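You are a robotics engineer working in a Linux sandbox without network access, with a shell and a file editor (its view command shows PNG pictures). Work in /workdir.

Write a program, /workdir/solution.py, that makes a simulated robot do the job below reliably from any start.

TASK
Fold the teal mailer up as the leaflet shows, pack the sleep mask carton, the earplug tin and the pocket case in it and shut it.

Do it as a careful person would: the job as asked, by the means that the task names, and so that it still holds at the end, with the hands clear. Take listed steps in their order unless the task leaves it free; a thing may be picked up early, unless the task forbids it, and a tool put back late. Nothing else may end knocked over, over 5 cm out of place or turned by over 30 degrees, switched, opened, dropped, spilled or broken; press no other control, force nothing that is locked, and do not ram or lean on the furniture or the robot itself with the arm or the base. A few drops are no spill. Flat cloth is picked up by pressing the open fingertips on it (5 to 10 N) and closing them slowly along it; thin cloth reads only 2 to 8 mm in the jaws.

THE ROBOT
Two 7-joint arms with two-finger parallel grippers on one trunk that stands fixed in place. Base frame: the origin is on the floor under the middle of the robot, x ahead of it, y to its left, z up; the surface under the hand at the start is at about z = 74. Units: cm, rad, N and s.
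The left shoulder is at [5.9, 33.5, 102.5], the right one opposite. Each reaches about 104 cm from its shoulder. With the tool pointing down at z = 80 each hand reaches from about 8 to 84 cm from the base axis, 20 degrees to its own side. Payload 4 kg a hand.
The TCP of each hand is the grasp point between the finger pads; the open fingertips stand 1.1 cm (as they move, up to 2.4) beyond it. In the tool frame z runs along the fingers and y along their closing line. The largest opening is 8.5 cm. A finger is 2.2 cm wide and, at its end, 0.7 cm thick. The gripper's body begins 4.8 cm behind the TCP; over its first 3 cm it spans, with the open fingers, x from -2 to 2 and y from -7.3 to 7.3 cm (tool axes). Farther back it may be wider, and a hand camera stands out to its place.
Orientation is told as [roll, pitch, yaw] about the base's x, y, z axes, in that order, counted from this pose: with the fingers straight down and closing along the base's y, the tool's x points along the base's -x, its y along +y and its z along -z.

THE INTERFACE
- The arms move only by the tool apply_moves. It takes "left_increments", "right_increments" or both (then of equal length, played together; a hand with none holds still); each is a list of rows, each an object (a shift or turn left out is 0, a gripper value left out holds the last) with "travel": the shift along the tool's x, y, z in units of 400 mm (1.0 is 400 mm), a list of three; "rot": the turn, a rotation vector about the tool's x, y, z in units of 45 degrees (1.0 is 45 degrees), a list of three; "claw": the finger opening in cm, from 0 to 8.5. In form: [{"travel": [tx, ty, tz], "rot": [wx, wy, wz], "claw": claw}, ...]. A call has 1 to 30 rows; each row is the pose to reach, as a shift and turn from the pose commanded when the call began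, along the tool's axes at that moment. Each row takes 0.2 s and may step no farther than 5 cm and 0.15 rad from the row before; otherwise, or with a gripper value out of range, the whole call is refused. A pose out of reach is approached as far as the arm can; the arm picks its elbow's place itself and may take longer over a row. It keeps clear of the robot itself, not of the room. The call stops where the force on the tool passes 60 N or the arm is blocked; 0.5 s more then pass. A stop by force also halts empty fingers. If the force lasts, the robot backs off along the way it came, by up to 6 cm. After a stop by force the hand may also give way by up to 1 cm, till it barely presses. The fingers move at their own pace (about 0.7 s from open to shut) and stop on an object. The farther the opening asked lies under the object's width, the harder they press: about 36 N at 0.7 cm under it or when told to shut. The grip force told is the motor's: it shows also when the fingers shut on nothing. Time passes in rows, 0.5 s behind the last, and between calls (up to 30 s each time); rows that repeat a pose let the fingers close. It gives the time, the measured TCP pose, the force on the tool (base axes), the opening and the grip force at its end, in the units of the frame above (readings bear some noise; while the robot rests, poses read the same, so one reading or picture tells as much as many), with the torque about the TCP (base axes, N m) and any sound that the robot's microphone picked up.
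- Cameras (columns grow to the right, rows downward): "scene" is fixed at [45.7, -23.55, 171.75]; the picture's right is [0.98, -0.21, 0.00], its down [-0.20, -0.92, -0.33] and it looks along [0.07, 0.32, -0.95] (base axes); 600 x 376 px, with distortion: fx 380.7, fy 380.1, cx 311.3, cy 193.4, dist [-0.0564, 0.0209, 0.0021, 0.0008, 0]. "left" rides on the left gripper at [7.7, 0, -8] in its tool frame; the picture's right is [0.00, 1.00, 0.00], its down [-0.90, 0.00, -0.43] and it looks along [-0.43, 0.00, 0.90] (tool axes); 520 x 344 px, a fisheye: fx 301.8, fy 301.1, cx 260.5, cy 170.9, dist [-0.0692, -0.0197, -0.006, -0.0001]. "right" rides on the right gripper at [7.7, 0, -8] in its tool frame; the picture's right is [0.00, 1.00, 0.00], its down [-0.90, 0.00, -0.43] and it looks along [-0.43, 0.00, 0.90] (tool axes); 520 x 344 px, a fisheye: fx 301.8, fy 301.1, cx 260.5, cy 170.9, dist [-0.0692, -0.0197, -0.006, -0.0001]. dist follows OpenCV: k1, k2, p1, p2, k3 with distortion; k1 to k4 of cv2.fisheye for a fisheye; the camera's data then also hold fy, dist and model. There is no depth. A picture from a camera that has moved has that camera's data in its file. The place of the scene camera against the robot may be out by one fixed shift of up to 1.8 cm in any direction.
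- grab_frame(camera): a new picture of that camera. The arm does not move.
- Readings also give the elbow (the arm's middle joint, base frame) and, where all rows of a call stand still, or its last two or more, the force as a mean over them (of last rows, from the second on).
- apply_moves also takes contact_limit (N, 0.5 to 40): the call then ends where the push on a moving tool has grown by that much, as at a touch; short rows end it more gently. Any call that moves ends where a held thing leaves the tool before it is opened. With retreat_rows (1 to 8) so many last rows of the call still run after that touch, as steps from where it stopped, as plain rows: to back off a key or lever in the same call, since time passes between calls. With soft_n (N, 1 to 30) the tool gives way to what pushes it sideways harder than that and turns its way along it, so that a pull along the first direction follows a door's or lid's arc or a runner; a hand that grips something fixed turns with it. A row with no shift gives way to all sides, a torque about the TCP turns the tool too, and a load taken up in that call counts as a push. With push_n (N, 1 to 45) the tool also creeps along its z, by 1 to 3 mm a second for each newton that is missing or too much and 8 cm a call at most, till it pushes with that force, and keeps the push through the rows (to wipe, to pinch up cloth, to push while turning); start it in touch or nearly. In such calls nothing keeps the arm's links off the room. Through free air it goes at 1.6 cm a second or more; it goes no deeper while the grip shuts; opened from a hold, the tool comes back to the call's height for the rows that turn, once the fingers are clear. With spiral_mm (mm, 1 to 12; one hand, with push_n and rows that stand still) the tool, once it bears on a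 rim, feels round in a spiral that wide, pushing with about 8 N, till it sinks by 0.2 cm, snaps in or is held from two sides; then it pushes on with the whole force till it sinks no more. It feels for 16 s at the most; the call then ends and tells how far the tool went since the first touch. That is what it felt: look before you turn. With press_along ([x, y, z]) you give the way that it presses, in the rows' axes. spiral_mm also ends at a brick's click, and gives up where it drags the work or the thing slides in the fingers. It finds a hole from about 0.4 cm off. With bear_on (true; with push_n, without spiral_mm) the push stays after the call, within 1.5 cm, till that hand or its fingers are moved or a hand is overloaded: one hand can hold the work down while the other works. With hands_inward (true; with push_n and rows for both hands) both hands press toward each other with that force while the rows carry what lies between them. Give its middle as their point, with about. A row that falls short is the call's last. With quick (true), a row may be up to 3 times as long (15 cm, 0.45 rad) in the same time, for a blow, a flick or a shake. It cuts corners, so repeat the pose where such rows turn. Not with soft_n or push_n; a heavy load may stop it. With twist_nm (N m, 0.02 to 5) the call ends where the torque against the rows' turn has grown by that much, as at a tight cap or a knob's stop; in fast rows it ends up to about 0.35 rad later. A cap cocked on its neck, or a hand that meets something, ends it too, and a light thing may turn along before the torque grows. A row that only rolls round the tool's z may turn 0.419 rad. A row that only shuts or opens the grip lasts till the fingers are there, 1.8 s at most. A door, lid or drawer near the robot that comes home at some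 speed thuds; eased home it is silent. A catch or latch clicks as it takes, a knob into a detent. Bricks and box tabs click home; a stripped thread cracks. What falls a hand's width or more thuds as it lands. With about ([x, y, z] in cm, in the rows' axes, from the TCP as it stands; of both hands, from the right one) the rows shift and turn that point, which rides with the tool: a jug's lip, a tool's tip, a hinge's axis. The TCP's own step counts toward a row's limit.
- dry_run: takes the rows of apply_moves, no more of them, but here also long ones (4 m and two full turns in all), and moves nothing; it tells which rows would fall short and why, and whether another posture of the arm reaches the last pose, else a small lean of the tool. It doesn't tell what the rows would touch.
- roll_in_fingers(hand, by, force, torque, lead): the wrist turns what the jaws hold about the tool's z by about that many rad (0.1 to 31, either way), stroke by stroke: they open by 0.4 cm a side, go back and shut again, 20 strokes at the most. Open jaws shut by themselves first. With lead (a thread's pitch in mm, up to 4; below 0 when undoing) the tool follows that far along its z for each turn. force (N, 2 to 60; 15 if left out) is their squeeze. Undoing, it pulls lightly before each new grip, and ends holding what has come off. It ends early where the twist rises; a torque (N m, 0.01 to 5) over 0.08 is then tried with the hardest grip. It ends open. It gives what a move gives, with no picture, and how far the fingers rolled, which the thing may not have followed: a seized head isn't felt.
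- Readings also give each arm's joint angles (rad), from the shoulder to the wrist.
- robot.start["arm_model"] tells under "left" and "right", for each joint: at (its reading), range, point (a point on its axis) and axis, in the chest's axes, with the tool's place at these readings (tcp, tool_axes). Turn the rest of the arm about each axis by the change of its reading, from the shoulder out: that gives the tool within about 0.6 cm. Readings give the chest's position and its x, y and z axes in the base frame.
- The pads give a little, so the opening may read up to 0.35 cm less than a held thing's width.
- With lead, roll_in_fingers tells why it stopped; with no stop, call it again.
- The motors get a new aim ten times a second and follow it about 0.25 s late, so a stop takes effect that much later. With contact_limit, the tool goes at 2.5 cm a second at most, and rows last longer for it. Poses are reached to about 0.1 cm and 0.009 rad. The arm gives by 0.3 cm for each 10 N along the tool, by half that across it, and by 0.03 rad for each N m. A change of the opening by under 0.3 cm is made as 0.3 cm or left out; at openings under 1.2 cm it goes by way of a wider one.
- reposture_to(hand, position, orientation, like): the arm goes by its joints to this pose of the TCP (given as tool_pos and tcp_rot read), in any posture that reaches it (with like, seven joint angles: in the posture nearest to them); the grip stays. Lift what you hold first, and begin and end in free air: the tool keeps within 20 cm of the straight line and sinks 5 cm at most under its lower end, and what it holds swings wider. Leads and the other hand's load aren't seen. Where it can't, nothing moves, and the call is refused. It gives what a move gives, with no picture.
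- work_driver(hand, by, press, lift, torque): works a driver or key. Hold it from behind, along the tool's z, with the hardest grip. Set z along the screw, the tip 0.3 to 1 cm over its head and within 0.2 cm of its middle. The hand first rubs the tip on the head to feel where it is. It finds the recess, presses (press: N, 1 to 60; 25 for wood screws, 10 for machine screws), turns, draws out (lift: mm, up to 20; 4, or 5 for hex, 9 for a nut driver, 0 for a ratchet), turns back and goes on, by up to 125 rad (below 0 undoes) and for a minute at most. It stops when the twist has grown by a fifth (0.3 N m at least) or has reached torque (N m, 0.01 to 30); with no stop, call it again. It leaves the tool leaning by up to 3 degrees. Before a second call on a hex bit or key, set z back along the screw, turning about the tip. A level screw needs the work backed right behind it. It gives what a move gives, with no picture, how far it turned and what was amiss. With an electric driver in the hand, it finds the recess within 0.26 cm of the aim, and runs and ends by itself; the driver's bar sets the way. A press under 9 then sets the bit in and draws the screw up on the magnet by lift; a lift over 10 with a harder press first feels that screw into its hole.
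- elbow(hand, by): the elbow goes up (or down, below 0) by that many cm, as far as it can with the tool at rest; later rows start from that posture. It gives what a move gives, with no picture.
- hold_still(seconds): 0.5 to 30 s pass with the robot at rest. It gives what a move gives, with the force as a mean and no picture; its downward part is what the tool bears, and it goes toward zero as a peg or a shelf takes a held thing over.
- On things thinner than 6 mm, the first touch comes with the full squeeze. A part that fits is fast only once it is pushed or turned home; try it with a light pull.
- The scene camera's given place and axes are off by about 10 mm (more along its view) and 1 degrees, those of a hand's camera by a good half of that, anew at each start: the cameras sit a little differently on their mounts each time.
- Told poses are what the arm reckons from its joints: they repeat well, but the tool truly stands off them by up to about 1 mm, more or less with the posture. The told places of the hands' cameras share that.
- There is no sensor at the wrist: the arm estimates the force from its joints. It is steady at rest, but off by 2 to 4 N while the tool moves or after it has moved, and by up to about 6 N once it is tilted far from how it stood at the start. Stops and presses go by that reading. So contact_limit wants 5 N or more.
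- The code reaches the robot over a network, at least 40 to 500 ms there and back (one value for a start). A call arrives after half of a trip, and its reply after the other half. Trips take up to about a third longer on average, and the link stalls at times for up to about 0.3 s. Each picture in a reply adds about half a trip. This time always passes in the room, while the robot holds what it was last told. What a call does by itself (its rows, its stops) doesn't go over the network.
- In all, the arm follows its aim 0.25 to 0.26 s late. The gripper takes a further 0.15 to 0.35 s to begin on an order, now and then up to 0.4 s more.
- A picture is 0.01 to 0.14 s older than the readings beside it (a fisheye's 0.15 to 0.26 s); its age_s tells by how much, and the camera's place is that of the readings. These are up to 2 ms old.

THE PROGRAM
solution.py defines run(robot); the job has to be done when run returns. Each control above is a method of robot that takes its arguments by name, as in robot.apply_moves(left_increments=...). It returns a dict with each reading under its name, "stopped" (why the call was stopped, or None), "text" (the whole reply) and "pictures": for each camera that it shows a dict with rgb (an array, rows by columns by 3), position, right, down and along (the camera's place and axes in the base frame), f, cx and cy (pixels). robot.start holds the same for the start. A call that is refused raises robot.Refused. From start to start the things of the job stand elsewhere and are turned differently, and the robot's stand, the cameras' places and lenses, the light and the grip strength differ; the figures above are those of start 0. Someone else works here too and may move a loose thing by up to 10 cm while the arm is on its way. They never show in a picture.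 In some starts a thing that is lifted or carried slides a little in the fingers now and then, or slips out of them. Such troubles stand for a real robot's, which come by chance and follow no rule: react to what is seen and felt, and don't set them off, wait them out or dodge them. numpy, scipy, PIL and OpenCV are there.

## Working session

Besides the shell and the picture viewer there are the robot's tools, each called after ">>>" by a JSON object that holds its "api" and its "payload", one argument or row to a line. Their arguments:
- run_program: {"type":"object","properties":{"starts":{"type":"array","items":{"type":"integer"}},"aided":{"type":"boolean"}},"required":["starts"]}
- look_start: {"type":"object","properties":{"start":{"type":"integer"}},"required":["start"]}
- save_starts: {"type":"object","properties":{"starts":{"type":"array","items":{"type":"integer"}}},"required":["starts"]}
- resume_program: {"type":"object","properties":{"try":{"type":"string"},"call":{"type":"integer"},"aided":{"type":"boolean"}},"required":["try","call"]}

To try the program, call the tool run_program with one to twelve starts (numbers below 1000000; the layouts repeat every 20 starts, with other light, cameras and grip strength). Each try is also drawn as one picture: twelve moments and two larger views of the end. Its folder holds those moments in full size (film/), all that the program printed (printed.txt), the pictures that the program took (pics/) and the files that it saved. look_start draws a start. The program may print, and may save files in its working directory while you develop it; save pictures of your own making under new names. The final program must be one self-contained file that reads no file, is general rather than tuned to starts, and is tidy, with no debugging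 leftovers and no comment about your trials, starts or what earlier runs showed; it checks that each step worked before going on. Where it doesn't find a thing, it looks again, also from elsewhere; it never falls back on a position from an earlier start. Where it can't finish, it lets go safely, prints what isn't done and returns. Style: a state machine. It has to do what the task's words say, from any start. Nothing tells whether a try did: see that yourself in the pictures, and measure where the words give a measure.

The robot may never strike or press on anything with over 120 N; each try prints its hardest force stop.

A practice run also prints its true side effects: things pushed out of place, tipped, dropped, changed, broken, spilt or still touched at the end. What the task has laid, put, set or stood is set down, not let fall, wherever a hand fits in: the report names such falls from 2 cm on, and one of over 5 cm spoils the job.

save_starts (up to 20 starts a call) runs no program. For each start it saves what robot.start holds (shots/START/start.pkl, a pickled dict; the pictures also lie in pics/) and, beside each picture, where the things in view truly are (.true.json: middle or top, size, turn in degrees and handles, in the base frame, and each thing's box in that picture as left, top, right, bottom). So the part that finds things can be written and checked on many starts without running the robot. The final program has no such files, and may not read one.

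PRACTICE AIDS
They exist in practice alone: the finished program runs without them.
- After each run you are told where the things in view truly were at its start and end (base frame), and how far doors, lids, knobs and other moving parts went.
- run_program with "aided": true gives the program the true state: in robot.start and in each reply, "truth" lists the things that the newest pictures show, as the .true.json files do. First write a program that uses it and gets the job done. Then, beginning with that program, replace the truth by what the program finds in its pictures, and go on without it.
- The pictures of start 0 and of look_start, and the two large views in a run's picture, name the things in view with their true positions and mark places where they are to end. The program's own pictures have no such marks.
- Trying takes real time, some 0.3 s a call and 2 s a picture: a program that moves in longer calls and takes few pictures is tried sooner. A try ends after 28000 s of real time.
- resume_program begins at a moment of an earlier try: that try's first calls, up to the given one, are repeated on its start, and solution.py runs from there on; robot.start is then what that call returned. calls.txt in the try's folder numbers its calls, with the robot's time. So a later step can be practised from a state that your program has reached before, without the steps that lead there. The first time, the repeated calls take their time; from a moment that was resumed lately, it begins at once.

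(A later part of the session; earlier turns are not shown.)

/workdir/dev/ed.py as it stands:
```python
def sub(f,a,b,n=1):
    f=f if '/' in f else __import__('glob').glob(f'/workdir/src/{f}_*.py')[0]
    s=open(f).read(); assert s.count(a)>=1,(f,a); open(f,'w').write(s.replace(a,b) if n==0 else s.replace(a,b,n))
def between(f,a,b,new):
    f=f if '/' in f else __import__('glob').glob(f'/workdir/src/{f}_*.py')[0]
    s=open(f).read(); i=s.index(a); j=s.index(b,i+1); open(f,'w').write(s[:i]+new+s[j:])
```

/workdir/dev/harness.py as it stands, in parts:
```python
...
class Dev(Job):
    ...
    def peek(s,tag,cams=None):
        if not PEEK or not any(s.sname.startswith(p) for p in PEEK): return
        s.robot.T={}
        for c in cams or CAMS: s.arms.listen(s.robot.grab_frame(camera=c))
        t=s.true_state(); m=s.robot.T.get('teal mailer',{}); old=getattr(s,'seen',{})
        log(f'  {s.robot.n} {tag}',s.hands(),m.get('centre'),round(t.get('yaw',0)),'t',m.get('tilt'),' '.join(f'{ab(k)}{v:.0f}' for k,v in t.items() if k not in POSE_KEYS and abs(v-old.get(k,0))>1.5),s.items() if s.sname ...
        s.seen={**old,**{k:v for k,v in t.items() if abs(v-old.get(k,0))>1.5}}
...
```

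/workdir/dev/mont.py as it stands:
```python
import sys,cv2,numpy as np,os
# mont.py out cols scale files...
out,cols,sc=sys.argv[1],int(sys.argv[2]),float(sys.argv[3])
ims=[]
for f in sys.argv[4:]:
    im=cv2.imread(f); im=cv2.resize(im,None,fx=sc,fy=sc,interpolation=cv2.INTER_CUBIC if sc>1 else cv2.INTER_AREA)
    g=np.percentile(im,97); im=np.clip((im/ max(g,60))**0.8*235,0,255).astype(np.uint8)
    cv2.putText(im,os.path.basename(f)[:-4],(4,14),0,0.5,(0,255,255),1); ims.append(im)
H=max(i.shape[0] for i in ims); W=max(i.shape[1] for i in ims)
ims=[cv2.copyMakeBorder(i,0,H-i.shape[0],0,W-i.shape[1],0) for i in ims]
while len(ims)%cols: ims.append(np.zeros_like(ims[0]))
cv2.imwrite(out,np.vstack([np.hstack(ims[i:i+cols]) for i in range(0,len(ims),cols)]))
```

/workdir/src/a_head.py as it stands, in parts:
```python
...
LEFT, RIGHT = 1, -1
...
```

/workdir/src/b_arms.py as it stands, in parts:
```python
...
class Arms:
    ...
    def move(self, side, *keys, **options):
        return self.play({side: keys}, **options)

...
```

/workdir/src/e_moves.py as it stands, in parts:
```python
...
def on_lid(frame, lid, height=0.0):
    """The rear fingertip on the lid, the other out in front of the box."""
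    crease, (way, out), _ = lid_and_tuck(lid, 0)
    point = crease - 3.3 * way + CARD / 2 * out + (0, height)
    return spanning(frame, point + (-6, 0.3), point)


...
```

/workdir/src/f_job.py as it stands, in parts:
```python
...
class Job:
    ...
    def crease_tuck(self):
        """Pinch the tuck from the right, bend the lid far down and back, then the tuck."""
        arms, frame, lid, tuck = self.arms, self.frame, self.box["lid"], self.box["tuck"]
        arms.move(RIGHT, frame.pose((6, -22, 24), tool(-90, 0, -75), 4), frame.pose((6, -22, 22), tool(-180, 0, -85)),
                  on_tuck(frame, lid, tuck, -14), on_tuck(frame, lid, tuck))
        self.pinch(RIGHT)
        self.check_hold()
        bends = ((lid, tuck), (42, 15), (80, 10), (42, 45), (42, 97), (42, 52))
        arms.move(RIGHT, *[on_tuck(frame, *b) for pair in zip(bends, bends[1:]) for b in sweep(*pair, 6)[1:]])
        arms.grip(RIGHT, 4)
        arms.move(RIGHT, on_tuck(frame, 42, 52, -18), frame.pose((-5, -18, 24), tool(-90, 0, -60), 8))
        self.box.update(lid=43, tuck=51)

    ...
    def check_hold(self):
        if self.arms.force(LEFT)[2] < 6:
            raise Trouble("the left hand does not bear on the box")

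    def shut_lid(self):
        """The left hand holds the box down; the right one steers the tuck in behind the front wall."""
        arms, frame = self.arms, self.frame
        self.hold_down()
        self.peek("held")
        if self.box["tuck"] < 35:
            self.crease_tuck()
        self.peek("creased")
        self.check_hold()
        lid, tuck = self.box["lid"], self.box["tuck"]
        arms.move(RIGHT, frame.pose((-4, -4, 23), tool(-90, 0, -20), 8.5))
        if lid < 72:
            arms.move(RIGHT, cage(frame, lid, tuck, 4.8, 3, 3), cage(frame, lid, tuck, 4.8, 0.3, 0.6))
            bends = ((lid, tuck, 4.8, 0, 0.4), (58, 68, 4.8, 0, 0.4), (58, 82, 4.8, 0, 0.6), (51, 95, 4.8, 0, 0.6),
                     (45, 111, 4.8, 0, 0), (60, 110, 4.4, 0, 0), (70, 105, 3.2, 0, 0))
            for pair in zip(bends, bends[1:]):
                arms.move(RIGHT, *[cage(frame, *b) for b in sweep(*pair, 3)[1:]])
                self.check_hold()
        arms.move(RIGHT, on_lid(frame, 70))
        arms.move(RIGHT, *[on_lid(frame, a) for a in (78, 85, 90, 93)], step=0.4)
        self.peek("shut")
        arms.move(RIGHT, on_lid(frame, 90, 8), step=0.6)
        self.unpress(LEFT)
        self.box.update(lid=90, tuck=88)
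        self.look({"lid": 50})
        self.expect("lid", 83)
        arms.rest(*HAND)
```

>>> {"api": "run_program", "payload": {
  "starts": [1,3,7,9,11,12,13,14],
  "aided": true
}}

```text
start 1: the program ran to its end; ended at 1001 s after 430 calls; force stops 0; side effects: none; picture: runs/083_start1/film.png
truly, at the start (base frame, cm): teal mailer middle [38.6, 24.8, 74.1], turned -46.0 degrees; sleep mask carton middle [42.6, -20.5, 75.3], turned -130.0 degrees; teal mailer inside top [38.9, 25.0, 74.3], turned -46.0 degrees; earplug tin middle [37.0, -15.5, 75.3], turned -142.0 degrees; pocket case middle [31.6, -11.1, 75.3], turned -126.0 degrees; teal mailer right back ear middle [52.4, 22.8, 74.1], turned to 0.0 degrees (shut 90.0, open 0.0); teal mailer back wall middle [44.9, 30.9, 74.1], turned to -0.0 degrees (shut 90.0, open 0.0); teal mailer right outer wall middle [46.9, 16.1, 74.1], turned to -0.0 degrees (shut 90.0, open 0.0); teal mailer right wall top middle [49.3, 13.6, 74.1], turned to 0.0 degrees (shut 90.0, open 0.0); teal mailer right lid wing middle [58.1, 29.6, 74.1], turned to 0.0 degrees (shut 90.0, open 0.0); teal mailer lid middle [51.1, 36.8, 74.1], turned to -0.0 degrees (shut 90.0, open 0.0); teal mailer right inner wall middle [51.7, 11.1, 74.1], turned to 0.0 degrees (shut 90.0, open 0.0); teal mailer right front ear middle [39.9, 10.8, 74.1], turned to -0.0 degrees (shut 90.0, open 0.0); teal mailer front wall middle [32.2, 18.7, 74.1], turned to 0.0 degrees (shut 90.0, open 0.0); teal mailer left back ear middle [37.2, 38.7, 74.1], turned to 0.0 degrees (shut 90.0, open 0.0); order tray middle [37.4, -15.8, 74.5], turned -132.0 degrees
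truly, at the end (base frame, cm): order tray middle [37.4, -15.8, 74.5], turned -132.0 degrees; teal mailer left wall top middle [45.2, 18.2, 80.4], turned to 92.8 degrees (shut 90.0, open 0.0); teal mailer left outer wall middle [45.2, 18.6, 77.3], turned to 89.6 degrees (shut 90.0, open 0.0); teal mailer left inner wall middle [45.2, 17.9, 77.3], turned to 86.6 degrees (shut 90.0, open 0.0); teal mailer left lid wing middle [45.4, 17.2, 77.9], turned to 95.6 degrees (shut 90.0, open 0.0); teal mailer right wall top middle [45.3, 1.2, 80.4], turned to 92.7 degrees (shut 90.0, open 0.0)
truly, parts that move: teal mailer right back ear turns from 90 (shut) to 0 (open) degrees: 0 at the start, -18.1 to 149.8 on the way, 89.5 at the end; teal mailer back wall turns from 90 (shut) to 0 (open) degrees: -0 at the start, -0 to 146.8 on the way, 90.8 at the end; teal mailer right outer wall turns from 90 (shut) to 0 (open) degrees: -0 at the start, -1.1 to 90.7 on the way, 89.6 at the end; teal mailer right wall top turns from 90 (shut) to 0 (open) degrees: 0 at the start, 0 to 98.7 on the way, 92.7 at the end; teal mailer right lid wing turns from 90 (shut) to 0 (open) degrees: 0 at the start, -2.9 to 163.9 on the way, 92.2 at the end; teal mailer lid turns from 90 (shut) to 0 (open) degrees: -0 at the start, -0.9 to 91.5 on the way, 91.5 at the end; teal mailer right inner wall turns from 90 (shut) to 0 (open) degrees: 0 at the start, 0 to 101.5 on the way, 86.7 at the end; teal mailer right front ear turns from 90 (shut) to 0 (open) degrees: -0 at the start, -63.6 to 169.9 on the way, 89.5 at the end
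pack: the case is not in the jaws
The mailer is folded, packed and shut.

start 3: the program ran to its end; ended at 1051 s after 416 calls; force stops 0; side effects: none; picture: runs/083_start3/film.png
truly, at the start (base frame, cm): teal mailer middle [54.5, 20.7, 74.1], turned -71.0 degrees; sleep mask carton middle [59.0, -23.8, 75.3], turned 173.0 degrees; teal mailer inside top [54.9, 20.9, 74.3], turned -71.0 degrees; earplug tin middle [60.2, -16.4, 75.3], turned 161.0 degrees; pocket case middle [60.9, -9.4, 75.3], turned 177.0 degrees; teal mailer front wall middle [46.2, 17.9, 74.1], turned to 0.0 degrees (shut 90.0, open 0.0); teal mailer left front ear middle [42.7, 28.3, 74.1], turned to -0.0 degrees (shut 90.0, open 0.0); order tray middle [60.1, -16.9, 74.5], turned 171.0 degrees; teal mailer left outer wall middle [50.6, 32.1, 74.1], turned to -0.0 degrees (shut 90.0, open 0.0); teal mailer right front ear middle [49.9, 7.5, 74.1], turned to -0.0 degrees (shut 90.0, open 0.0); teal mailer left wall top middle [49.4, 35.4, 74.1], turned to 0.0 degrees (shut 90.0, open 0.0); teal mailer left inner wall middle [48.3, 38.6, 74.1], turned to 0.0 degrees (shut 90.0, open 0.0); teal mailer right outer wall middle [58.4, 9.4, 74.1], turned to -0.0 degrees (shut 90.0, open 0.0); teal mailer right inner wall middle [60.7, 2.9, 74.1], turned to 0.0 degrees (shut 90.0, open 0.0); teal mailer back wall middle [62.8, 23.6, 74.1], turned to -0.0 degrees (shut 90.0, open 0.0); teal mailer left back ear middle [59.1, 34.0, 74.1], turned to 0.0 degrees (shut 90.0, open 0.0)
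truly, at the end (base frame, cm): teal mailer middle [46.6, 9.9, 74.1], turned -89.0 degrees; teal mailer left wall top middle [46.4, 18.4, 80.4], turned to 92.7 degrees (shut 90.0, open 0.0); order tray middle [59.9, -17.1, 74.5], turned 172.0 degrees; teal mailer left outer wall middle [46.4, 18.7, 77.3], turned to 89.6 degrees (shut 90.0, open 0.0); teal mailer left lid wing middle [46.5, 17.3, 77.9], turned to 96.8 degrees (shut 90.0, open 0.0)
truly, parts that move: teal mailer front wall turns from 90 (shut) to 0 (open) degrees: 0 at the start, -0.1 to 155.9 on the way, 89.5 at the end; teal mailer left front ear turns from 90 (shut) to 0 (open) degrees: -0 at the start, -61.8 to 153.1 on the way, 89.5 at the end; teal mailer left outer wall turns from 90 (shut) to 0 (open) degrees: -0 at the start, -0.2 to 90.4 on the way, 89.6 at the end; teal mailer right front ear turns from 90 (shut) to 0 (open) degrees: -0 at the start, -61.8 to 167.6 on the way, 89.5 at the end; teal mailer left wall top turns from 90 (shut) to 0 (open) degrees: 0 at the start, -0.4 to 99.4 on the way, 92.7 at the end; teal mailer left inner wall turns from 90 (shut) to 0 (open) degrees: 0 at the start, 0 to 109.6 on the way, 86.6 at the end; teal mailer right outer wall turns from 90 (shut) to 0 (open) degrees: -0 at the start, -0.4 to 90.6 on the way, 89.6 at the end; teal mailer right inner wall turns from 90 (shut) to 0 (open) degrees: 0 at the start, 0 to 103.6 on the way, 86.6 at the end
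The mailer is folded, packed and shut.

start 7: the program ran to its end; ended at 1075 s after 426 calls; force stops 0; side effects: none; picture: runs/083_start7/film.png
truly, at the start (base frame, cm): teal mailer middle [42.6, 23.0, 74.1], turned -140.0 degrees; sleep mask carton middle [59.0, -13.5, 75.3], turned -5.0 degrees; teal mailer inside top [42.9, 22.7, 74.3], turned -140.0 degrees; earplug tin middle [58.1, -20.9, 75.3], turned -17.0 degrees; pocket case middle [57.6, -27.9, 75.3], turned -1.0 degrees; order tray middle [58.1, -20.4, 74.5], turned -7.0 degrees; teal mailer right lid wing middle [46.0, 3.2, 74.1], turned to 0.0 degrees (shut 90.0, open 0.0); teal mailer tuck flap middle [59.0, 3.2, 74.1], turned to -0.0 degrees (shut 90.0, open 0.0); teal mailer back wall middle [48.2, 16.2, 74.1], turned to -0.0 degrees (shut 90.0, open 0.0); teal mailer right back ear middle [39.7, 9.4, 74.1], turned to 0.0 degrees (shut 90.0, open 0.0); teal mailer right outer wall middle [33.4, 15.4, 74.1], turned to -0.0 degrees (shut 90.0, open 0.0); teal mailer right wall top middle [30.7, 13.2, 74.1], turned to 0.0 degrees (shut 90.0, open 0.0); teal mailer lid middle [53.7, 9.6, 74.1], turned to -0.0 degrees (shut 90.0, open 0.0); teal mailer front wall middle [37.1, 29.8, 74.1], turned to 0.0 degrees (shut 90.0, open 0.0); teal mailer left back ear middle [56.6, 23.4, 74.1], turned to 0.0 degrees (shut 90.0, open 0.0); teal mailer right front ear middle [28.6, 22.7, 74.1], turned to -0.0 degrees (shut 90.0, open 0.0)
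truly, at the end (base frame, cm): teal mailer middle [45.5, 9.8, 74.1], turned -90.0 degrees; order tray middle [58.1, -20.4, 74.5], turned -7.0 degrees; teal mailer left wall top middle [45.4, 18.3, 80.4], turned to 92.9 degrees (shut 90.0, open 0.0); teal mailer left outer wall middle [45.4, 18.6, 77.3], turned to 89.6 degrees (shut 90.0, open 0.0); teal mailer left inner wall middle [45.4, 17.9, 77.3], turned to 86.4 degrees (shut 90.0, open 0.0); teal mailer left lid wing middle [45.6, 17.2, 78.0], turned to 96.8 degrees (shut 90.0, open 0.0); teal mailer right wall top middle [45.5, 1.3, 80.4], turned to 92.5 degrees (shut 90.0, open 0.0)
truly, parts that move: teal mailer right lid wing turns from 90 (shut) to 0 (open) degrees: 0 at the start, -2.9 to 165.5 on the way, 93.7 at the end; teal mailer tuck flap turns from 90 (shut) to 0 (open) degrees: -0 at the start, -0.4 to 104.7 on the way, 88 at the end; teal mailer back wall turns from 90 (shut) to 0 (open) degrees: -0 at the start, -0 to 146.9 on the way, 90.2 at the end; teal mailer right back ear turns from 90 (shut) to 0 (open) degrees: 0 at the start, -17.9 to 153.6 on the way, 89.5 at the end; teal mailer right outer wall turns from 90 (shut) to 0 (open) degrees: -0 at the start, -0.4 to 90.6 on the way, 89.6 at the end; teal mailer right wall top turns from 90 (shut) to 0 (open) degrees: 0 at the start, 0 to 98.5 on the way, 92.5 at the end; teal mailer lid turns from 90 (shut) to 0 (open) degrees: -0 at the start, -1.2 to 91.5 on the way, 91.5 at the end; teal mailer front wall turns from 90 (shut) to 0 (open) degrees: 0 at the start, 0 to 153.8 on the way, 89.3 at the end
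shut_lid: the mailer does not look as expected
The mailer is folded, packed and shut.

start 9: the program ran to its end; ended at 535 s after 245 calls; force stops 0; side effects: none; picture: runs/083_start9/film.png
truly, at the start (base frame, cm): teal mailer middle [40.2, 24.1, 74.1], turned -117.0 degrees; sleep mask carton middle [48.5, -7.1, 75.3], turned -11.0 degrees; teal mailer inside top [40.6, 23.9, 74.3], turned -117.0 degrees; earplug tin middle [46.8, -14.4, 75.3], turned -23.0 degrees; pocket case middle [45.6, -21.3, 75.3], turned -7.0 degrees; order tray middle [46.9, -13.9, 74.5], turned -13.0 degrees; teal mailer left back ear middle [52.9, 30.0, 74.1], turned to 0.0 degrees (shut 90.0, open 0.0); teal mailer back wall middle [48.1, 20.1, 74.1], turned to -0.0 degrees (shut 90.0, open 0.0); teal mailer left outer wall middle [45.6, 34.8, 74.1], turned to -0.0 degrees (shut 90.0, open 0.0); teal mailer left wall top middle [47.2, 37.9, 74.1], turned to 0.0 degrees (shut 90.0, open 0.0); teal mailer left lid wing middle [60.3, 25.2, 74.1], turned to 0.0 degrees (shut 90.0, open 0.0); teal mailer left inner wall middle [48.7, 41.0, 74.1], turned to 0.0 degrees (shut 90.0, open 0.0); teal mailer lid middle [55.8, 16.3, 74.1], turned to -0.0 degrees (shut 90.0, open 0.0); teal mailer left front ear middle [37.4, 37.8, 74.1], turned to -0.0 degrees (shut 90.0, open 0.0); teal mailer front wall middle [32.4, 28.1, 74.1], turned to 0.0 degrees (shut 90.0, open 0.0); teal mailer right lid wing middle [51.3, 7.3, 74.1], turned to 0.0 degrees (shut 90.0, open 0.0)
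truly, at the end (base frame, cm): teal mailer middle [44.1, 23.7, 74.2], turned -86.0 degrees; sleep mask carton middle [48.5, -7.1, 75.3], turned -11.0 degrees; teal mailer inside top [44.5, 23.7, 74.3], turned -86.0 degrees; earplug tin middle [46.8, -14.4, 75.3], turned -23.0 degrees; pocket case middle [45.6, -21.3, 75.3], turned -7.0 degrees; teal mailer left inner wall middle [42.7, 42.6, 74.2], turned to 0.4 degrees (shut 90.0, open 0.0); teal mailer left wall top middle [42.9, 39.1, 74.2], turned to -0.3 degrees (shut 90.0, open 0.0); teal mailer left front ear middle [36.1, 33.8, 77.0], turned to -28.0 degrees (shut 90.0, open 0.0); teal mailer left lid wing middle [58.6, 34.9, 81.0], turned to 0.1 degrees (shut 90.0, open 0.0); teal mailer left outer wall middle [43.2, 35.7, 74.2], turned to -0.1 degrees (shut 90.0, open 0.0); teal mailer left back ear middle [51.5, 35.3, 75.8], turned to -0.1 degrees (shut 90.0, open 0.0); teal mailer front wall middle [38.0, 23.2, 77.2], turned to 81.4 degrees (shut 90.0, open 0.0); order tray middle [46.9, -13.9, 74.5], turned -13.0 degrees; teal mailer lid middle [59.3, 24.9, 81.0], turned to 6.8 degrees (shut 90.0, open 0.0); teal mailer tuck flap middle [65.7, 25.3, 86.2], turned to 0.0 degrees (shut 90.0, open 0.0); teal mailer back wall middle [52.4, 24.3, 75.8], turned to 32.3 degrees (shut 90.0, open 0.0)
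truly, parts that move: teal mailer left back ear turns from 90 (shut) to 0 (open) degrees: 0 at the start, -1.3 to 0.1 on the way, -0.1 at the end; teal mailer back wall turns from 90 (shut) to 0 (open) degrees: -0 at the start, -1.3 to 88.5 on the way, 32.3 at the end; teal mailer left outer wall turns from 90 (shut) to 0 (open) degrees: -0 at the start, -0.1 to 5.3 on the way, -0.1 at the end; teal mailer left wall top turns from 90 (shut) to 0 (open) degrees: 0 at the start, -0.3 to 1 on the way, -0.3 at the end; teal mailer left lid wing turns from 90 (shut) to 0 (open) degrees: 0 at the start, 0 to 0.1 on the way, 0.1 at the end; teal mailer left inner wall turns from 90 (shut) to 0 (open) degrees: 0 at the start, 0 to 1 on the way, 0.4 at the end; teal mailer lid turns from 90 (shut) to 0 (open) degrees: -0 at the start, -1.2 to 20.7 on the way, 6.8 at the end; teal mailer left front ear turns from 90 (shut) to 0 (open) degrees: -0 at the start, -54.1 to -0 on the way, -28 at the end
crease_back_wall: back stands at only 36 degrees
crease_back_wall: back stands at only 38 degrees
crease_back_wall: back stands at only 37 degrees
crease_back_wall: back stands at only 36 degrees
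crease_back_wall: back stands at only 38 degrees
Not done: crease_back_wall, fold_ears, fold_ears, roll_side, roll_side, pack, pack, pack, fold_wing, fold_wing, shut_lid

start 11: the program ran to its end; ended at 1423 s after 593 calls; force stops 0; side effects: none; picture: runs/083_start11/film.png
truly, at the start (base frame, cm): teal mailer middle [48.5, 13.8, 74.1], turned -94.0 degrees; sleep mask carton middle [53.1, -23.8, 75.3], turned 148.0 degrees; teal mailer inside top [48.9, 13.8, 74.3], turned -94.0 degrees; earplug tin middle [57.2, -17.5, 75.3], turned 136.0 degrees; pocket case middle [60.8, -11.5, 75.3], turned 152.0 degrees; teal mailer left outer wall middle [49.4, 25.8, 74.1], turned to -0.0 degrees (shut 90.0, open 0.0); teal mailer left wall top middle [49.6, 29.3, 74.1], turned to 0.0 degrees (shut 90.0, open 0.0); teal mailer left back ear middle [57.9, 24.2, 74.1], turned to 0.0 degrees (shut 90.0, open 0.0); teal mailer left front ear middle [40.6, 25.4, 74.1], turned to -0.0 degrees (shut 90.0, open 0.0); teal mailer back wall middle [57.3, 13.2, 74.1], turned to -0.0 degrees (shut 90.0, open 0.0); order tray middle [57.0, -17.9, 74.5], turned 146.0 degrees; teal mailer left inner wall middle [49.9, 32.7, 74.1], turned to 0.0 degrees (shut 90.0, open 0.0); teal mailer front wall middle [39.7, 14.5, 74.1], turned to 0.0 degrees (shut 90.0, open 0.0); teal mailer left lid wing middle [66.6, 22.5, 74.1], turned to 0.0 degrees (shut 90.0, open 0.0); teal mailer lid middle [65.9, 12.5, 74.1], turned to -0.0 degrees (shut 90.0, open 0.0); teal mailer right outer wall middle [47.6, 1.9, 74.1], turned to -0.0 degrees (shut 90.0, open 0.0)
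truly, at the end (base frame, cm): teal mailer middle [47.4, 9.3, 74.1], turned -86.0 degrees; order tray middle [57.0, -17.9, 74.5], turned 146.0 degrees; teal mailer left wall top middle [46.9, 17.8, 80.4], turned to 91.7 degrees (shut 90.0, open 0.0); teal mailer left lid wing middle [46.7, 16.7, 81.8], turned to 96.0 degrees (shut 90.0, open 0.0); teal mailer left outer wall middle [46.9, 18.1, 77.3], turned to 89.6 degrees (shut 90.0, open 0.0); teal mailer tuck flap middle [41.3, 8.9, 86.7], turned to 36.9 degrees (shut 90.0, open 0.0); teal mailer right wall top middle [48.0, 0.8, 80.4], turned to 92.1 degrees (shut 90.0, open 0.0)
truly, parts that move: teal mailer left outer wall turns from 90 (shut) to 0 (open) degrees: -0 at the start, -0 to 90.4 on the way, 89.6 at the end; teal mailer left wall top turns from 90 (shut) to 0 (open) degrees: 0 at the start, -0.4 to 99.4 on the way, 91.7 at the end; teal mailer left back ear turns from 90 (shut) to 0 (open) degrees: 0 at the start, -18.5 to 153.9 on the way, 89.5 at the end; teal mailer left front ear turns from 90 (shut) to 0 (open) degrees: -0 at the start, -60.5 to 155.8 on the way, 89.5 at the end; teal mailer back wall turns from 90 (shut) to 0 (open) degrees: -0 at the start, -0 to 147.1 on the way, 90.9 at the end; teal mailer left inner wall turns from 90 (shut) to 0 (open) degrees: 0 at the start, 0 to 109.9 on the way, 87.6 at the end; teal mailer front wall turns from 90 (shut) to 0 (open) degrees: 0 at the start, 0 to 155.5 on the way, 90.5 at the end; teal mailer left lid wing turns from 90 (shut) to 0 (open) degrees: 0 at the start, 0 to 170.1 on the way, 96 at the end
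raise_front_wall: front stands at only -5 degrees
shut_lid: lid stands at only 54 degrees
shut_lid: lid stands at only 57 degrees
shut_lid: lid stands at only 56 degrees
shut_lid: lid stands at only 56 degrees
shut_lid: lid stands at only 56 degrees
Not done: shut_lid

start 12: the program ran to its end; ended at 1434 s after 555 calls; force stops 0; side effects: none; picture: runs/083_start12/film.png
truly, at the start (base frame, cm): teal mailer middle [39.8, 23.8, 74.1], turned -118.0 degrees; sleep mask carton middle [63.2, -11.2, 75.3], turned -94.0 degrees; teal mailer inside top [40.1, 23.7, 74.3], turned -118.0 degrees; earplug tin middle [55.7, -10.4, 75.3], turned -106.0 degrees; pocket case middle [48.7, -10.0, 75.3], turned -90.0 degrees; order tray middle [56.2, -10.5, 74.5], turned -96.0 degrees; teal mailer left back ear middle [52.6, 29.5, 74.1], turned to 0.0 degrees (shut 90.0, open 0.0); teal mailer left wall top middle [47.0, 37.5, 74.1], turned to 0.0 degrees (shut 90.0, open 0.0); teal mailer left outer wall middle [45.4, 34.5, 74.1], turned to -0.0 degrees (shut 90.0, open 0.0); teal mailer left inner wall middle [48.6, 40.6, 74.1], turned to 0.0 degrees (shut 90.0, open 0.0); teal mailer left lid wing middle [59.9, 24.6, 74.1], turned to 0.0 degrees (shut 90.0, open 0.0); teal mailer back wall middle [47.6, 19.7, 74.1], turned to -0.0 degrees (shut 90.0, open 0.0); teal mailer left front ear middle [37.2, 37.6, 74.1], turned to -0.0 degrees (shut 90.0, open 0.0); teal mailer lid middle [55.2, 15.7, 74.1], turned to -0.0 degrees (shut 90.0, open 0.0); teal mailer front wall middle [32.0, 27.9, 74.1], turned to 0.0 degrees (shut 90.0, open 0.0); teal mailer right lid wing middle [50.6, 6.8, 74.1], turned to 0.0 degrees (shut 90.0, open 0.0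)
truly, at the end (base frame, cm): teal mailer middle [45.7, 9.2, 74.1], turned -89.0 degrees; teal mailer left wall top middle [45.5, 17.7, 80.4], turned to 92.1 degrees (shut 90.0, open 0.0); teal mailer left lid wing middle [45.3, 16.6, 81.9], turned to 97.9 degrees (shut 90.0, open 0.0); teal mailer left outer wall middle [45.5, 18.0, 77.3], turned to 89.6 degrees (shut 90.0, open 0.0); order tray middle [56.2, -10.5, 74.5], turned -96.0 degrees; teal mailer tuck flap middle [39.6, 9.1, 86.8], turned to 41.9 degrees (shut 90.0, open 0.0); teal mailer right wall top middle [45.8, 0.7, 80.4], turned to 91.6 degrees (shut 90.0, open 0.0); teal mailer right lid wing middle [45.5, 1.7, 81.9], turned to 96.1 degrees (shut 90.0, open 0.0)
truly, parts that move: teal mailer left back ear turns from 90 (shut) to 0 (open) degrees: 0 at the start, -17.9 to 154.5 on the way, 89.5 at the end; teal mailer left wall top turns from 90 (shut) to 0 (open) degrees: 0 at the start, -0.5 to 99.4 on the way, 92.1 at the end; teal mailer left outer wall turns from 90 (shut) to 0 (open) degrees: -0 at the start, -0.4 to 90.4 on the way, 89.6 at the end; teal mailer left inner wall turns from 90 (shut) to 0 (open) degrees: 0 at the start, 0 to 109.5 on the way, 87.2 at the end; teal mailer left lid wing turns from 90 (shut) to 0 (open) degrees: 0 at the start, 0 to 172 on the way, 97.9 at the end; teal mailer back wall turns from 90 (shut) to 0 (open) degrees: -0 at the start, -0.4 to 146.9 on the way, 90.9 at the end; teal mailer left front ear turns from 90 (shut) to 0 (open) degrees: -0 at the start, -61.2 to 154.7 on the way, 89.5 at the end; teal mailer lid turns from 90 (shut) to 0 (open) degrees: -0 at the start, -0.9 to 91.5 on the way, 52.3 at the end
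shut_lid: lid stands at only 53 degrees
shut_lid: lid stands at only 56 degrees
shut_lid: lid stands at only 55 degrees
shut_lid: lid stands at only 54 degrees
shut_lid: lid stands at only 54 degrees
Not done: shut_lid

start 13: the program ran to its end; ended at 1449 s after 588 calls; force stops 0; side effects: none; picture: runs/083_start13/film.png
truly, at the start (base frame, cm): teal mailer middle [44.3, 32.8, 74.1], turned -88.0 degrees; sleep mask carton middle [38.2, -14.4, 75.3], turned 110.0 degrees; teal mailer inside top [44.7, 32.8, 74.3], turned -88.0 degrees; earplug tin middle [45.4, -12.1, 75.3], turned 98.0 degrees; pocket case middle [51.9, -9.6, 75.3], turned 114.0 degrees; order tray middle [44.9, -12.3, 74.5], turned 108.0 degrees; teal mailer left back ear middle [52.5, 44.1, 74.1], turned to 0.0 degrees (shut 90.0, open 0.0); teal mailer left outer wall middle [43.8, 44.7, 74.1], turned to -0.0 degrees (shut 90.0, open 0.0); teal mailer left wall top middle [43.7, 48.2, 74.1], turned to 0.0 degrees (shut 90.0, open 0.0); teal mailer back wall middle [53.1, 33.1, 74.1], turned to -0.0 degrees (shut 90.0, open 0.0); teal mailer left lid wing middle [61.4, 43.4, 74.1], turned to 0.0 degrees (shut 90.0, open 0.0); teal mailer left inner wall middle [43.5, 51.6, 74.1], turned to 0.0 degrees (shut 90.0, open 0.0); teal mailer lid middle [61.7, 33.4, 74.1], turned to -0.0 degrees (shut 90.0, open 0.0); teal mailer left front ear middle [35.2, 43.4, 74.1], turned to -0.0 degrees (shut 90.0, open 0.0); teal mailer front wall middle [35.5, 32.4, 74.1], turned to 0.0 degrees (shut 90.0, open 0.0); teal mailer right inner wall middle [45.0, 13.9, 74.1], turned to 0.0 degrees (shut 90.0, open 0.0)
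truly, at the end (base frame, cm): teal mailer middle [46.0, 9.1, 74.1], turned -88.0 degrees; order tray middle [44.9, -12.3, 74.5], turned 108.0 degrees; teal mailer left wall top middle [45.7, 17.6, 80.4], turned to 91.9 degrees (shut 90.0, open 0.0); teal mailer left lid wing middle [45.4, 16.6, 81.8], turned to 96.2 degrees (shut 90.0, open 0.0); teal mailer left outer wall middle [45.7, 18.0, 77.3], turned to 89.6 degrees (shut 90.0, open 0.0); teal mailer tuck flap middle [39.9, 8.9, 86.9], turned to 34.9 degrees (shut 90.0, open 0.0); teal mailer right wall top middle [46.4, 0.6, 80.4], turned to 91.0 degrees (shut 90.0, open 0.0)
truly, parts that move: teal mailer left back ear turns from 90 (shut) to 0 (open) degrees: 0 at the start, -17.5 to 154.5 on the way, 89.5 at the end; teal mailer left outer wall turns from 90 (shut) to 0 (open) degrees: -0 at the start, -0 to 90.4 on the way, 89.6 at the end; teal mailer left wall top turns from 90 (shut) to 0 (open) degrees: 0 at the start, -0.5 to 99.4 on the way, 91.9 at the end; teal mailer back wall turns from 90 (shut) to 0 (open) degrees: -0 at the start, -0 to 146.7 on the way, 90.9 at the end; teal mailer left lid wing turns from 90 (shut) to 0 (open) degrees: 0 at the start, 0 to 170.5 on the way, 96.2 at the end; teal mailer left inner wall turns from 90 (shut) to 0 (open) degrees: 0 at the start, 0 to 107.2 on the way, 87.4 at the end; teal mailer lid turns from 90 (shut) to 0 (open) degrees: -0 at the start, -1 to 91.5 on the way, 53.5 at the end; teal mailer left front ear turns from 90 (shut) to 0 (open) degrees: -0 at the start, -58.9 to 157.5 on the way, 89.7 at the end
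shut_lid: the mailer does not look as expected
shut_lid: lid stands at only 57 degrees
shut_lid: lid stands at only 56 degrees
shut_lid: lid stands at only 56 degrees
shut_lid: lid stands at only 56 degrees
Not done: shut_lid

start 14: the program ran to its end; ended at 1203 s after 492 calls; force stops 0; side effects: none; picture: runs/083_start14/film.png
truly, at the start (base frame, cm): teal mailer middle [49.6, 9.8, 74.1], turned -48.0 degrees; sleep mask carton middle [49.9, -24.5, 75.3], turned 64.0 degrees; teal mailer inside top [49.9, 10.1, 74.3], turned -48.0 degrees; earplug tin middle [56.5, -28.0, 75.3], turned 52.0 degrees; pocket case middle [62.9, -31.0, 75.3], turned 68.0 degrees; order tray middle [56.1, -27.8, 74.5], turned 62.0 degrees; teal mailer back wall middle [56.2, 15.7, 74.1], turned to -0.0 degrees (shut 90.0, open 0.0); teal mailer right outer wall middle [57.7, 0.9, 74.1], turned to -0.0 degrees (shut 90.0, open 0.0); teal mailer right back ear middle [63.4, 7.4, 74.1], turned to 0.0 degrees (shut 90.0, open 0.0); teal mailer front wall middle [43.1, 3.9, 74.1], turned to 0.0 degrees (shut 90.0, open 0.0); teal mailer right wall top middle [60.0, -1.7, 74.1], turned to 0.0 degrees (shut 90.0, open 0.0); teal mailer right front ear middle [50.6, -4.2, 74.1], turned to -0.0 degrees (shut 90.0, open 0.0); teal mailer lid middle [62.6, 21.5, 74.1], turned to -0.0 degrees (shut 90.0, open 0.0); teal mailer left outer wall middle [41.6, 18.7, 74.1], turned to -0.0 degrees (shut 90.0, open 0.0); teal mailer left back ear middle [48.7, 23.8, 74.1], turned to 0.0 degrees (shut 90.0, open 0.0); teal mailer right inner wall middle [62.3, -4.2, 74.1], turned to 0.0 degrees (shut 90.0, open 0.0)
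truly, at the end (base frame, cm): teal mailer middle [47.3, 9.4, 74.1], turned -88.0 degrees; order tray middle [56.1, -27.8, 74.5], turned 62.0 degrees; teal mailer left wall top middle [47.0, 17.9, 80.4], turned to 92.2 degrees (shut 90.0, open 0.0); teal mailer left outer wall middle [47.0, 18.2, 77.3], turned to 89.6 degrees (shut 90.0, open 0.0); teal mailer left inner wall middle [47.0, 17.5, 77.3], turned to 87.2 degrees (shut 90.0, open 0.0); teal mailer left lid wing middle [47.2, 16.8, 78.2], turned to 97.6 degrees (shut 90.0, open 0.0); teal mailer right wall top middle [47.6, 0.9, 80.4], turned to 93.0 degrees (shut 90.0, open 0.0)
truly, parts that move: teal mailer back wall turns from 90 (shut) to 0 (open) degrees: -0 at the start, -0 to 146.4 on the way, 89.5 at the end; teal mailer right outer wall turns from 90 (shut) to 0 (open) degrees: -0 at the start, -0.4 to 90.8 on the way, 89.6 at the end; teal mailer right back ear turns from 90 (shut) to 0 (open) degrees: 0 at the start, -17.2 to 147.9 on the way, 89.5 at the end; teal mailer front wall turns from 90 (shut) to 0 (open) degrees: 0 at the start, -0.2 to 153.2 on the way, 89.6 at the end; teal mailer right wall top turns from 90 (shut) to 0 (open) degrees: 0 at the start, 0 to 98.9 on the way, 93 at the end; teal mailer right front ear turns from 90 (shut) to 0 (open) degrees: -0 at the start, -53 to 172 on the way, 89.6 at the end; teal mailer lid turns from 90 (shut) to 0 (open) degrees: -0 at the start, -1.1 to 91.5 on the way, 89.8 at the end; teal mailer left outer wall turns from 90 (shut) to 0 (open) degrees: -0 at the start, -0 to 90.4 on the way, 89.6 at the end
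shut_lid: lid stands at only 52 degrees
shut_lid: lid stands at only 57 degrees
The mailer is folded, packed and shut.
```

```bash
cd /workdir; dev/sum 083 | cut -c1-190 | head -90
```

```text
083_start1 ['430 end 1001.2']
    TROUBLE 334 the case is not in the jaws ['pack:1296', 'pick:1466', 'pick:1281', 'carry:1260'] |r[-13.5 -21.3   3.4] F[-1.  2.  2.] o2.73
083_start11 ['593 end 1422.5']
    TROUBLE 79 front stands at only -5 degrees ['raise_front_wall:1126', 'expect:925']
    142 look [46.2 13.9 -0.4] err [0.  0.  0.6] sup 0.82 rbe 0/8
    269 look [46.9 10.1 -0.4] err [-0.3  0.1 -0.4] sup 0.57 BA 89/88
    435 look [47.   9.8  3.4] err [-0.2  0.   0.4] sup 0.64 TU 88/21 LI 54/53
    TROUBLE 435 lid stands at only 54 degrees ['shut_lid:1396', 'expect:925']
    473 look [46.9  9.7  3.2] err [-0.3 -0.   0.2] sup 0.76 TU 21/31 LI 57/54
    TROUBLE 473 lid stands at only 57 degrees ['shut_lid:1396', 'expect:925']
    TROUBLE 511 lid stands at only 56 degrees ['shut_lid:1396', 'expect:925']
    TROUBLE 549 lid stands at only 56 degrees ['shut_lid:1396', 'expect:925']
    TROUBLE 587 lid stands at only 56 degrees ['shut_lid:1396', 'expect:925']
083_start12 ['555 end 1433.6']
    232 look [44.7 10.4 -0.1] err [-0.3  0.1 -0.1] sup 0.58 BA 89/89
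    414 look [44.5  9.6  1.5] err [-0.2 -0.3  0.5] sup 0.67 TU 88/23 LI 53/52
    TROUBLE 414 lid stands at only 53 degrees ['shut_lid:1396', 'expect:925']
    452 look [44.4  9.4  1.5] err [-0.4 -0.2 -0.5] sup 0.80 TU 22/38 LI 56/52
    TROUBLE 452 lid stands at only 56 degrees ['shut_lid:1396', 'expect:925']
    TROUBLE 484 lid stands at only 55 degrees ['shut_lid:1396', 'expect:925']
    516 look [44.5  9.2  1.3] err [-0.5 -0.1  0.3] sup 0.75 LI 54/52
    TROUBLE 516 lid stands at only 54 degrees ['shut_lid:1396', 'expect:925']
    549 look [45.2  8.9  0.9] err [-0.5 -0.3 -0.1] sup 0.75 LI 54/52
    TROUBLE 549 lid stands at only 54 degrees ['shut_lid:1396', 'expect:925']
083_start13 ['588 end 1449.2']Traceback (most recent call last):
  File "/workdir/dev/sum", line 8, in <module>
    e=re.search(r'err \[(.*?)\]',l).group(1).split(); e=[abs(float(x)) for x in e]
      ^^^^^^^^^^^^^^^^^^^^^^^^^^^^^^^^^^^
AttributeError: 'NoneType' object has no attribute 'group'
```

```bash
cd /workdir; sed -i "s/if ' look ' in l:/if ' look [' in l:/" dev/sum; grep -h "== shut_lid () try0\| [lr]w [0-9]" runs/083_start{1,3,7,11,12,13,14}/log.txt | sed 's/look.*sup//' | tr '\n' ';' | sed 's/try0 t=[0-9]*;/\n/g'; python3 - <<'E'
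exec(open('/workdir/dev/ed.py').read())
sub('f','''                self.check_hold()
''','''                self.check_hold()
                self.peek("cage")
''')
sub('f','''        arms.move(RIGHT, on_lid(frame, 70))
''','''        arms.move(RIGHT, on_lid(frame, 70))
        self.peek("onlid")
''')
E
dev/mk "PEEK=['shut']; STOP=None; TRUTH=False; HALT=True; CAMS=('scene','left','right')"
```

```text
  384  0.75 lw 97/96 LI 1/0;  400  0.78 rw 91/92 LI 1/0;401 == shut_lid () 
  370  0.75 lw 98/97 LI 1/-0;  386  0.81 rw 93/92 LI 1/-0;387 == shut_lid () 
  348  0.80 lw 98/97 LI 1/0;  364  0.80 rw 94/94 LI 1/0;365 == shut_lid () 
  390  0.84 lw 97/96 LI 1/0;  406  0.82 rw 95/94 LI 1/-0;407 == shut_lid () 
  369  0.70 lw 97/98 LI 1/0;  385  0.66 rw 98/96 LI 1/0;386 == shut_lid () 
  385  0.83 lw 98/97 LI 1/0;  401  0.81 rw 92/93 LI 1/0;402 == shut_lid () 
  375  0.76 lw 99/98 LI 1/0;  391  0.78 rw 95/94 LI 1/-0;392 == shut_lid () 
```

>>> {"api": "resume_program", "payload": {
  "try": "083_start12",
  "call": 386,
  "aided": true
}}

```text
start 12: the program ran to its end; ended at 1121 s after 61 calls; force stops 0; side effects: none; picture: runs/084_start12/film.png
truly, at the start (base frame, cm): teal mailer middle [39.8, 23.8, 74.1], turned -118.0 degrees; sleep mask carton middle [63.2, -11.2, 75.3], turned -94.0 degrees; teal mailer inside top [40.1, 23.7, 74.3], turned -118.0 degrees; earplug tin middle [55.7, -10.4, 75.3], turned -106.0 degrees; pocket case middle [48.7, -10.0, 75.3], turned -90.0 degrees; order tray middle [56.2, -10.5, 74.5], turned -96.0 degrees; teal mailer left back ear middle [52.6, 29.5, 74.1], turned to 0.0 degrees (shut 90.0, open 0.0); teal mailer left wall top middle [47.0, 37.5, 74.1], turned to 0.0 degrees (shut 90.0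, open 0.0); teal mailer left outer wall middle [45.4, 34.5, 74.1], turned to -0.0 degrees (shut 90.0, open 0.0); teal mailer left inner wall middle [48.6, 40.6, 74.1], turned to 0.0 degrees (shut 90.0, open 0.0); teal mailer left lid wing middle [59.9, 24.6, 74.1], turned to 0.0 degrees (shut 90.0, open 0.0); teal mailer back wall middle [47.6, 19.7, 74.1], turned to -0.0 degrees (shut 90.0, open 0.0); teal mailer left front ear middle [37.2, 37.6, 74.1], turned to -0.0 degrees (shut 90.0, open 0.0); teal mailer lid middle [55.2, 15.7, 74.1], turned to -0.0 degrees (shut 90.0, open 0.0); teal mailer front wall middle [32.0, 27.9, 74.1], turned to 0.0 degrees (shut 90.0, open 0.0); teal mailer right lid wing middle [50.6, 6.8, 74.1], turned to 0.0 degrees (shut 90.0, open 0.0)
truly, at the end (base frame, cm): teal mailer middle [44.7, 10.1, 74.1], turned -90.0 degrees; sleep mask carton middle [45.2, 10.1, 75.2], turned 0.0 degrees; teal mailer tuck flap middle [39.7, 10.1, 89.1], turned to -11.5 degrees (shut 90.0, open 0.0); teal mailer left lid wing middle [44.6, 17.5, 81.9], turned to 98.3 degrees (shut 90.0, open 0.0); teal mailer right lid wing middle [44.6, 2.7, 81.9], turned to 96.4 degrees (shut 90.0, open 0.0); teal mailer left wall top middle [44.6, 18.6, 80.4], turned to 92.9 degrees (shut 90.0, open 0.0); teal mailer right wall top middle [44.7, 1.6, 80.4], turned to 92.5 degrees (shut 90.0, open 0.0); teal mailer lid middle [46.0, 10.1, 83.7], turned to 54.1 degrees (shut 90.0, open 0.0); teal mailer left outer wall middle [44.6, 19.0, 77.3], turned to 89.6 degrees (shut 90.0, open 0.0); teal mailer right outer wall middle [44.7, 1.3, 77.3], turned to 89.6 degrees (shut 90.0, open 0.0); teal mailer left inner wall middle [44.6, 18.3, 77.3], turned to 86.4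 degrees (shut 90.0, open 0.0); teal mailer front wall middle [39.0, 10.1, 77.3], turned to 90.0 degrees (shut 90.0, open 0.0); teal mailer back wall middle [50.3, 10.1, 77.3], turned to 89.4 degrees (shut 90.0, open 0.0); order tray middle [56.2, -10.5, 74.5], turned -96.0 degrees
truly, parts that move: teal mailer left back ear turns from 90 (shut) to 0 (open) degrees: 0 at the start, -17.9 to 154.5 on the way, 89.9 at the end; teal mailer left wall top turns from 90 (shut) to 0 (open) degrees: 0 at the start, -0.5 to 99.4 on the way, 92.9 at the end; teal mailer left outer wall turns from 90 (shut) to 0 (open) degrees: -0 at the start, -0.4 to 90.4 on the way, 89.6 at the end; teal mailer left inner wall turns from 90 (shut) to 0 (open) degrees: 0 at the start, 0 to 109.5 on the way, 86.4 at the end; teal mailer left lid wing turns from 90 (shut) to 0 (open) degrees: 0 at the start, 0 to 172 on the way, 98.3 at the end; teal mailer back wall turns from 90 (shut) to 0 (open) degrees: -0 at the start, -0.4 to 146.9 on the way, 89.4 at the end; teal mailer left front ear turns from 90 (shut) to 0 (open) degrees: -0 at the start, -61.2 to 154.7 on the way, 90 at the end; teal mailer lid turns from 90 (shut) to 0 (open) degrees: -0 at the start, -0.9 to 91.5 on the way, 54.1 at the end
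```

```bash
cd /workdir; dev/lg 1 0 | cut -c1-220; F=$(ls runs/084_start12/pics/*left.png | grep -v 000_ | sed -n '2,10p'); python3 dev/mont.py /tmp/m.png 3 0.75 $F
```

```text
runs/084_start12
resume /workdir/runs/083_start12/ckpt0386.pkl 0.0
386 == shut_lid () try0 t=1014
  394 held |l[3.2 8.  7.5] F[-1.  3. 25.] o0.00 [44.5, 10.3, 74.1] 0 t 0  
  404 creased |l[3.3 8.  7.5] F[ 1.  2. 24.] o0.00 [44.5, 10.1, 74.1] 0 t 0 lw101 LI39 BA91 TU46 
  410 cage |l[3.3 8.  7.5] F[ 2.  2. 24.] o0.00 |r[-4.   3.7 10.2] F[ 3. -4.  1.] o7.39 [44.5, 10.1, 74.1] 0 t 0 TU68 LI52 
  414 cage |l[3.3 8.  7.5] F[ 2.  2. 24.] o0.00 |r[-3.4  3.7 10.2] F[ 2. -4.  2.] o6.72 [44.5, 10.2, 74.1] 0 t 0 TU47 LI50 
  418 cage |l[3.3 8.  7.5] F[ 1.  2. 24.] o0.00 |r[-2.7  3.7 10.9] F[ 1. -3.  0.] o6.69 [44.4, 10.2, 74.1] 0 t 0 TU58 LI43 
  422 cage |l[3.3 8.  7.5] F[ 1.  2. 24.] o0.00 |r[-1.7  3.7 11.5] F[ 4. -2.  2.] o6.27 [44.4, 10.1, 74.1] -1 t 0 TU69 lw99 LI35 
  426 cage |l[3.3 8.  7.5] F[ 1.  2. 24.] o0.00 |r[-2.7  3.7  9.8] F[ 1. -3.  6.] o6.37 [44.4, 10.1, 74.1] -1 t 0 TU67 LI49 
  430 cage |l[3.3 8.  7.5] F[ 2.  2. 23.] o0.00 |r[-3.5  3.8  9. ] F[-0. -3. 10.] o6.75 [44.4, 10.1, 74.1] 0 t 0 TU55 LI55 
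  434 onlid |l[3.3 7.9 7.5] F[ 2.  2. 24.] o0.00 |r[-5.1  3.8  9.5] F[-3. -3.  1.] o6.14 [44.5, 10.1, 74.1] 0 t 0 TU-29 LI74 BA87 
  438 shut |l[3.3 7.9 7.5] F[ 3.  1. 24.] o0.00 |r[-5.5  3.9  6.6] F[-1. -0.  4.] o6.05 [44.5, 10.1, 74.1] 0 t 0 TU-54 LI92 BA89 
   ! 439 ['stopped in row 4 (right hand): the held thing left the tool; the commanded pose is now the measured one']
  444 look [44.4  9.8  0.1] err [-0.3 -0.3  0.1] sup 0.71 TU 88/-12 LI 55/54
  TROUBLE 444 lid stands at only 55 degrees ['shut_lid:1398', 'expect:925'] 
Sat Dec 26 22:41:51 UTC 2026
```

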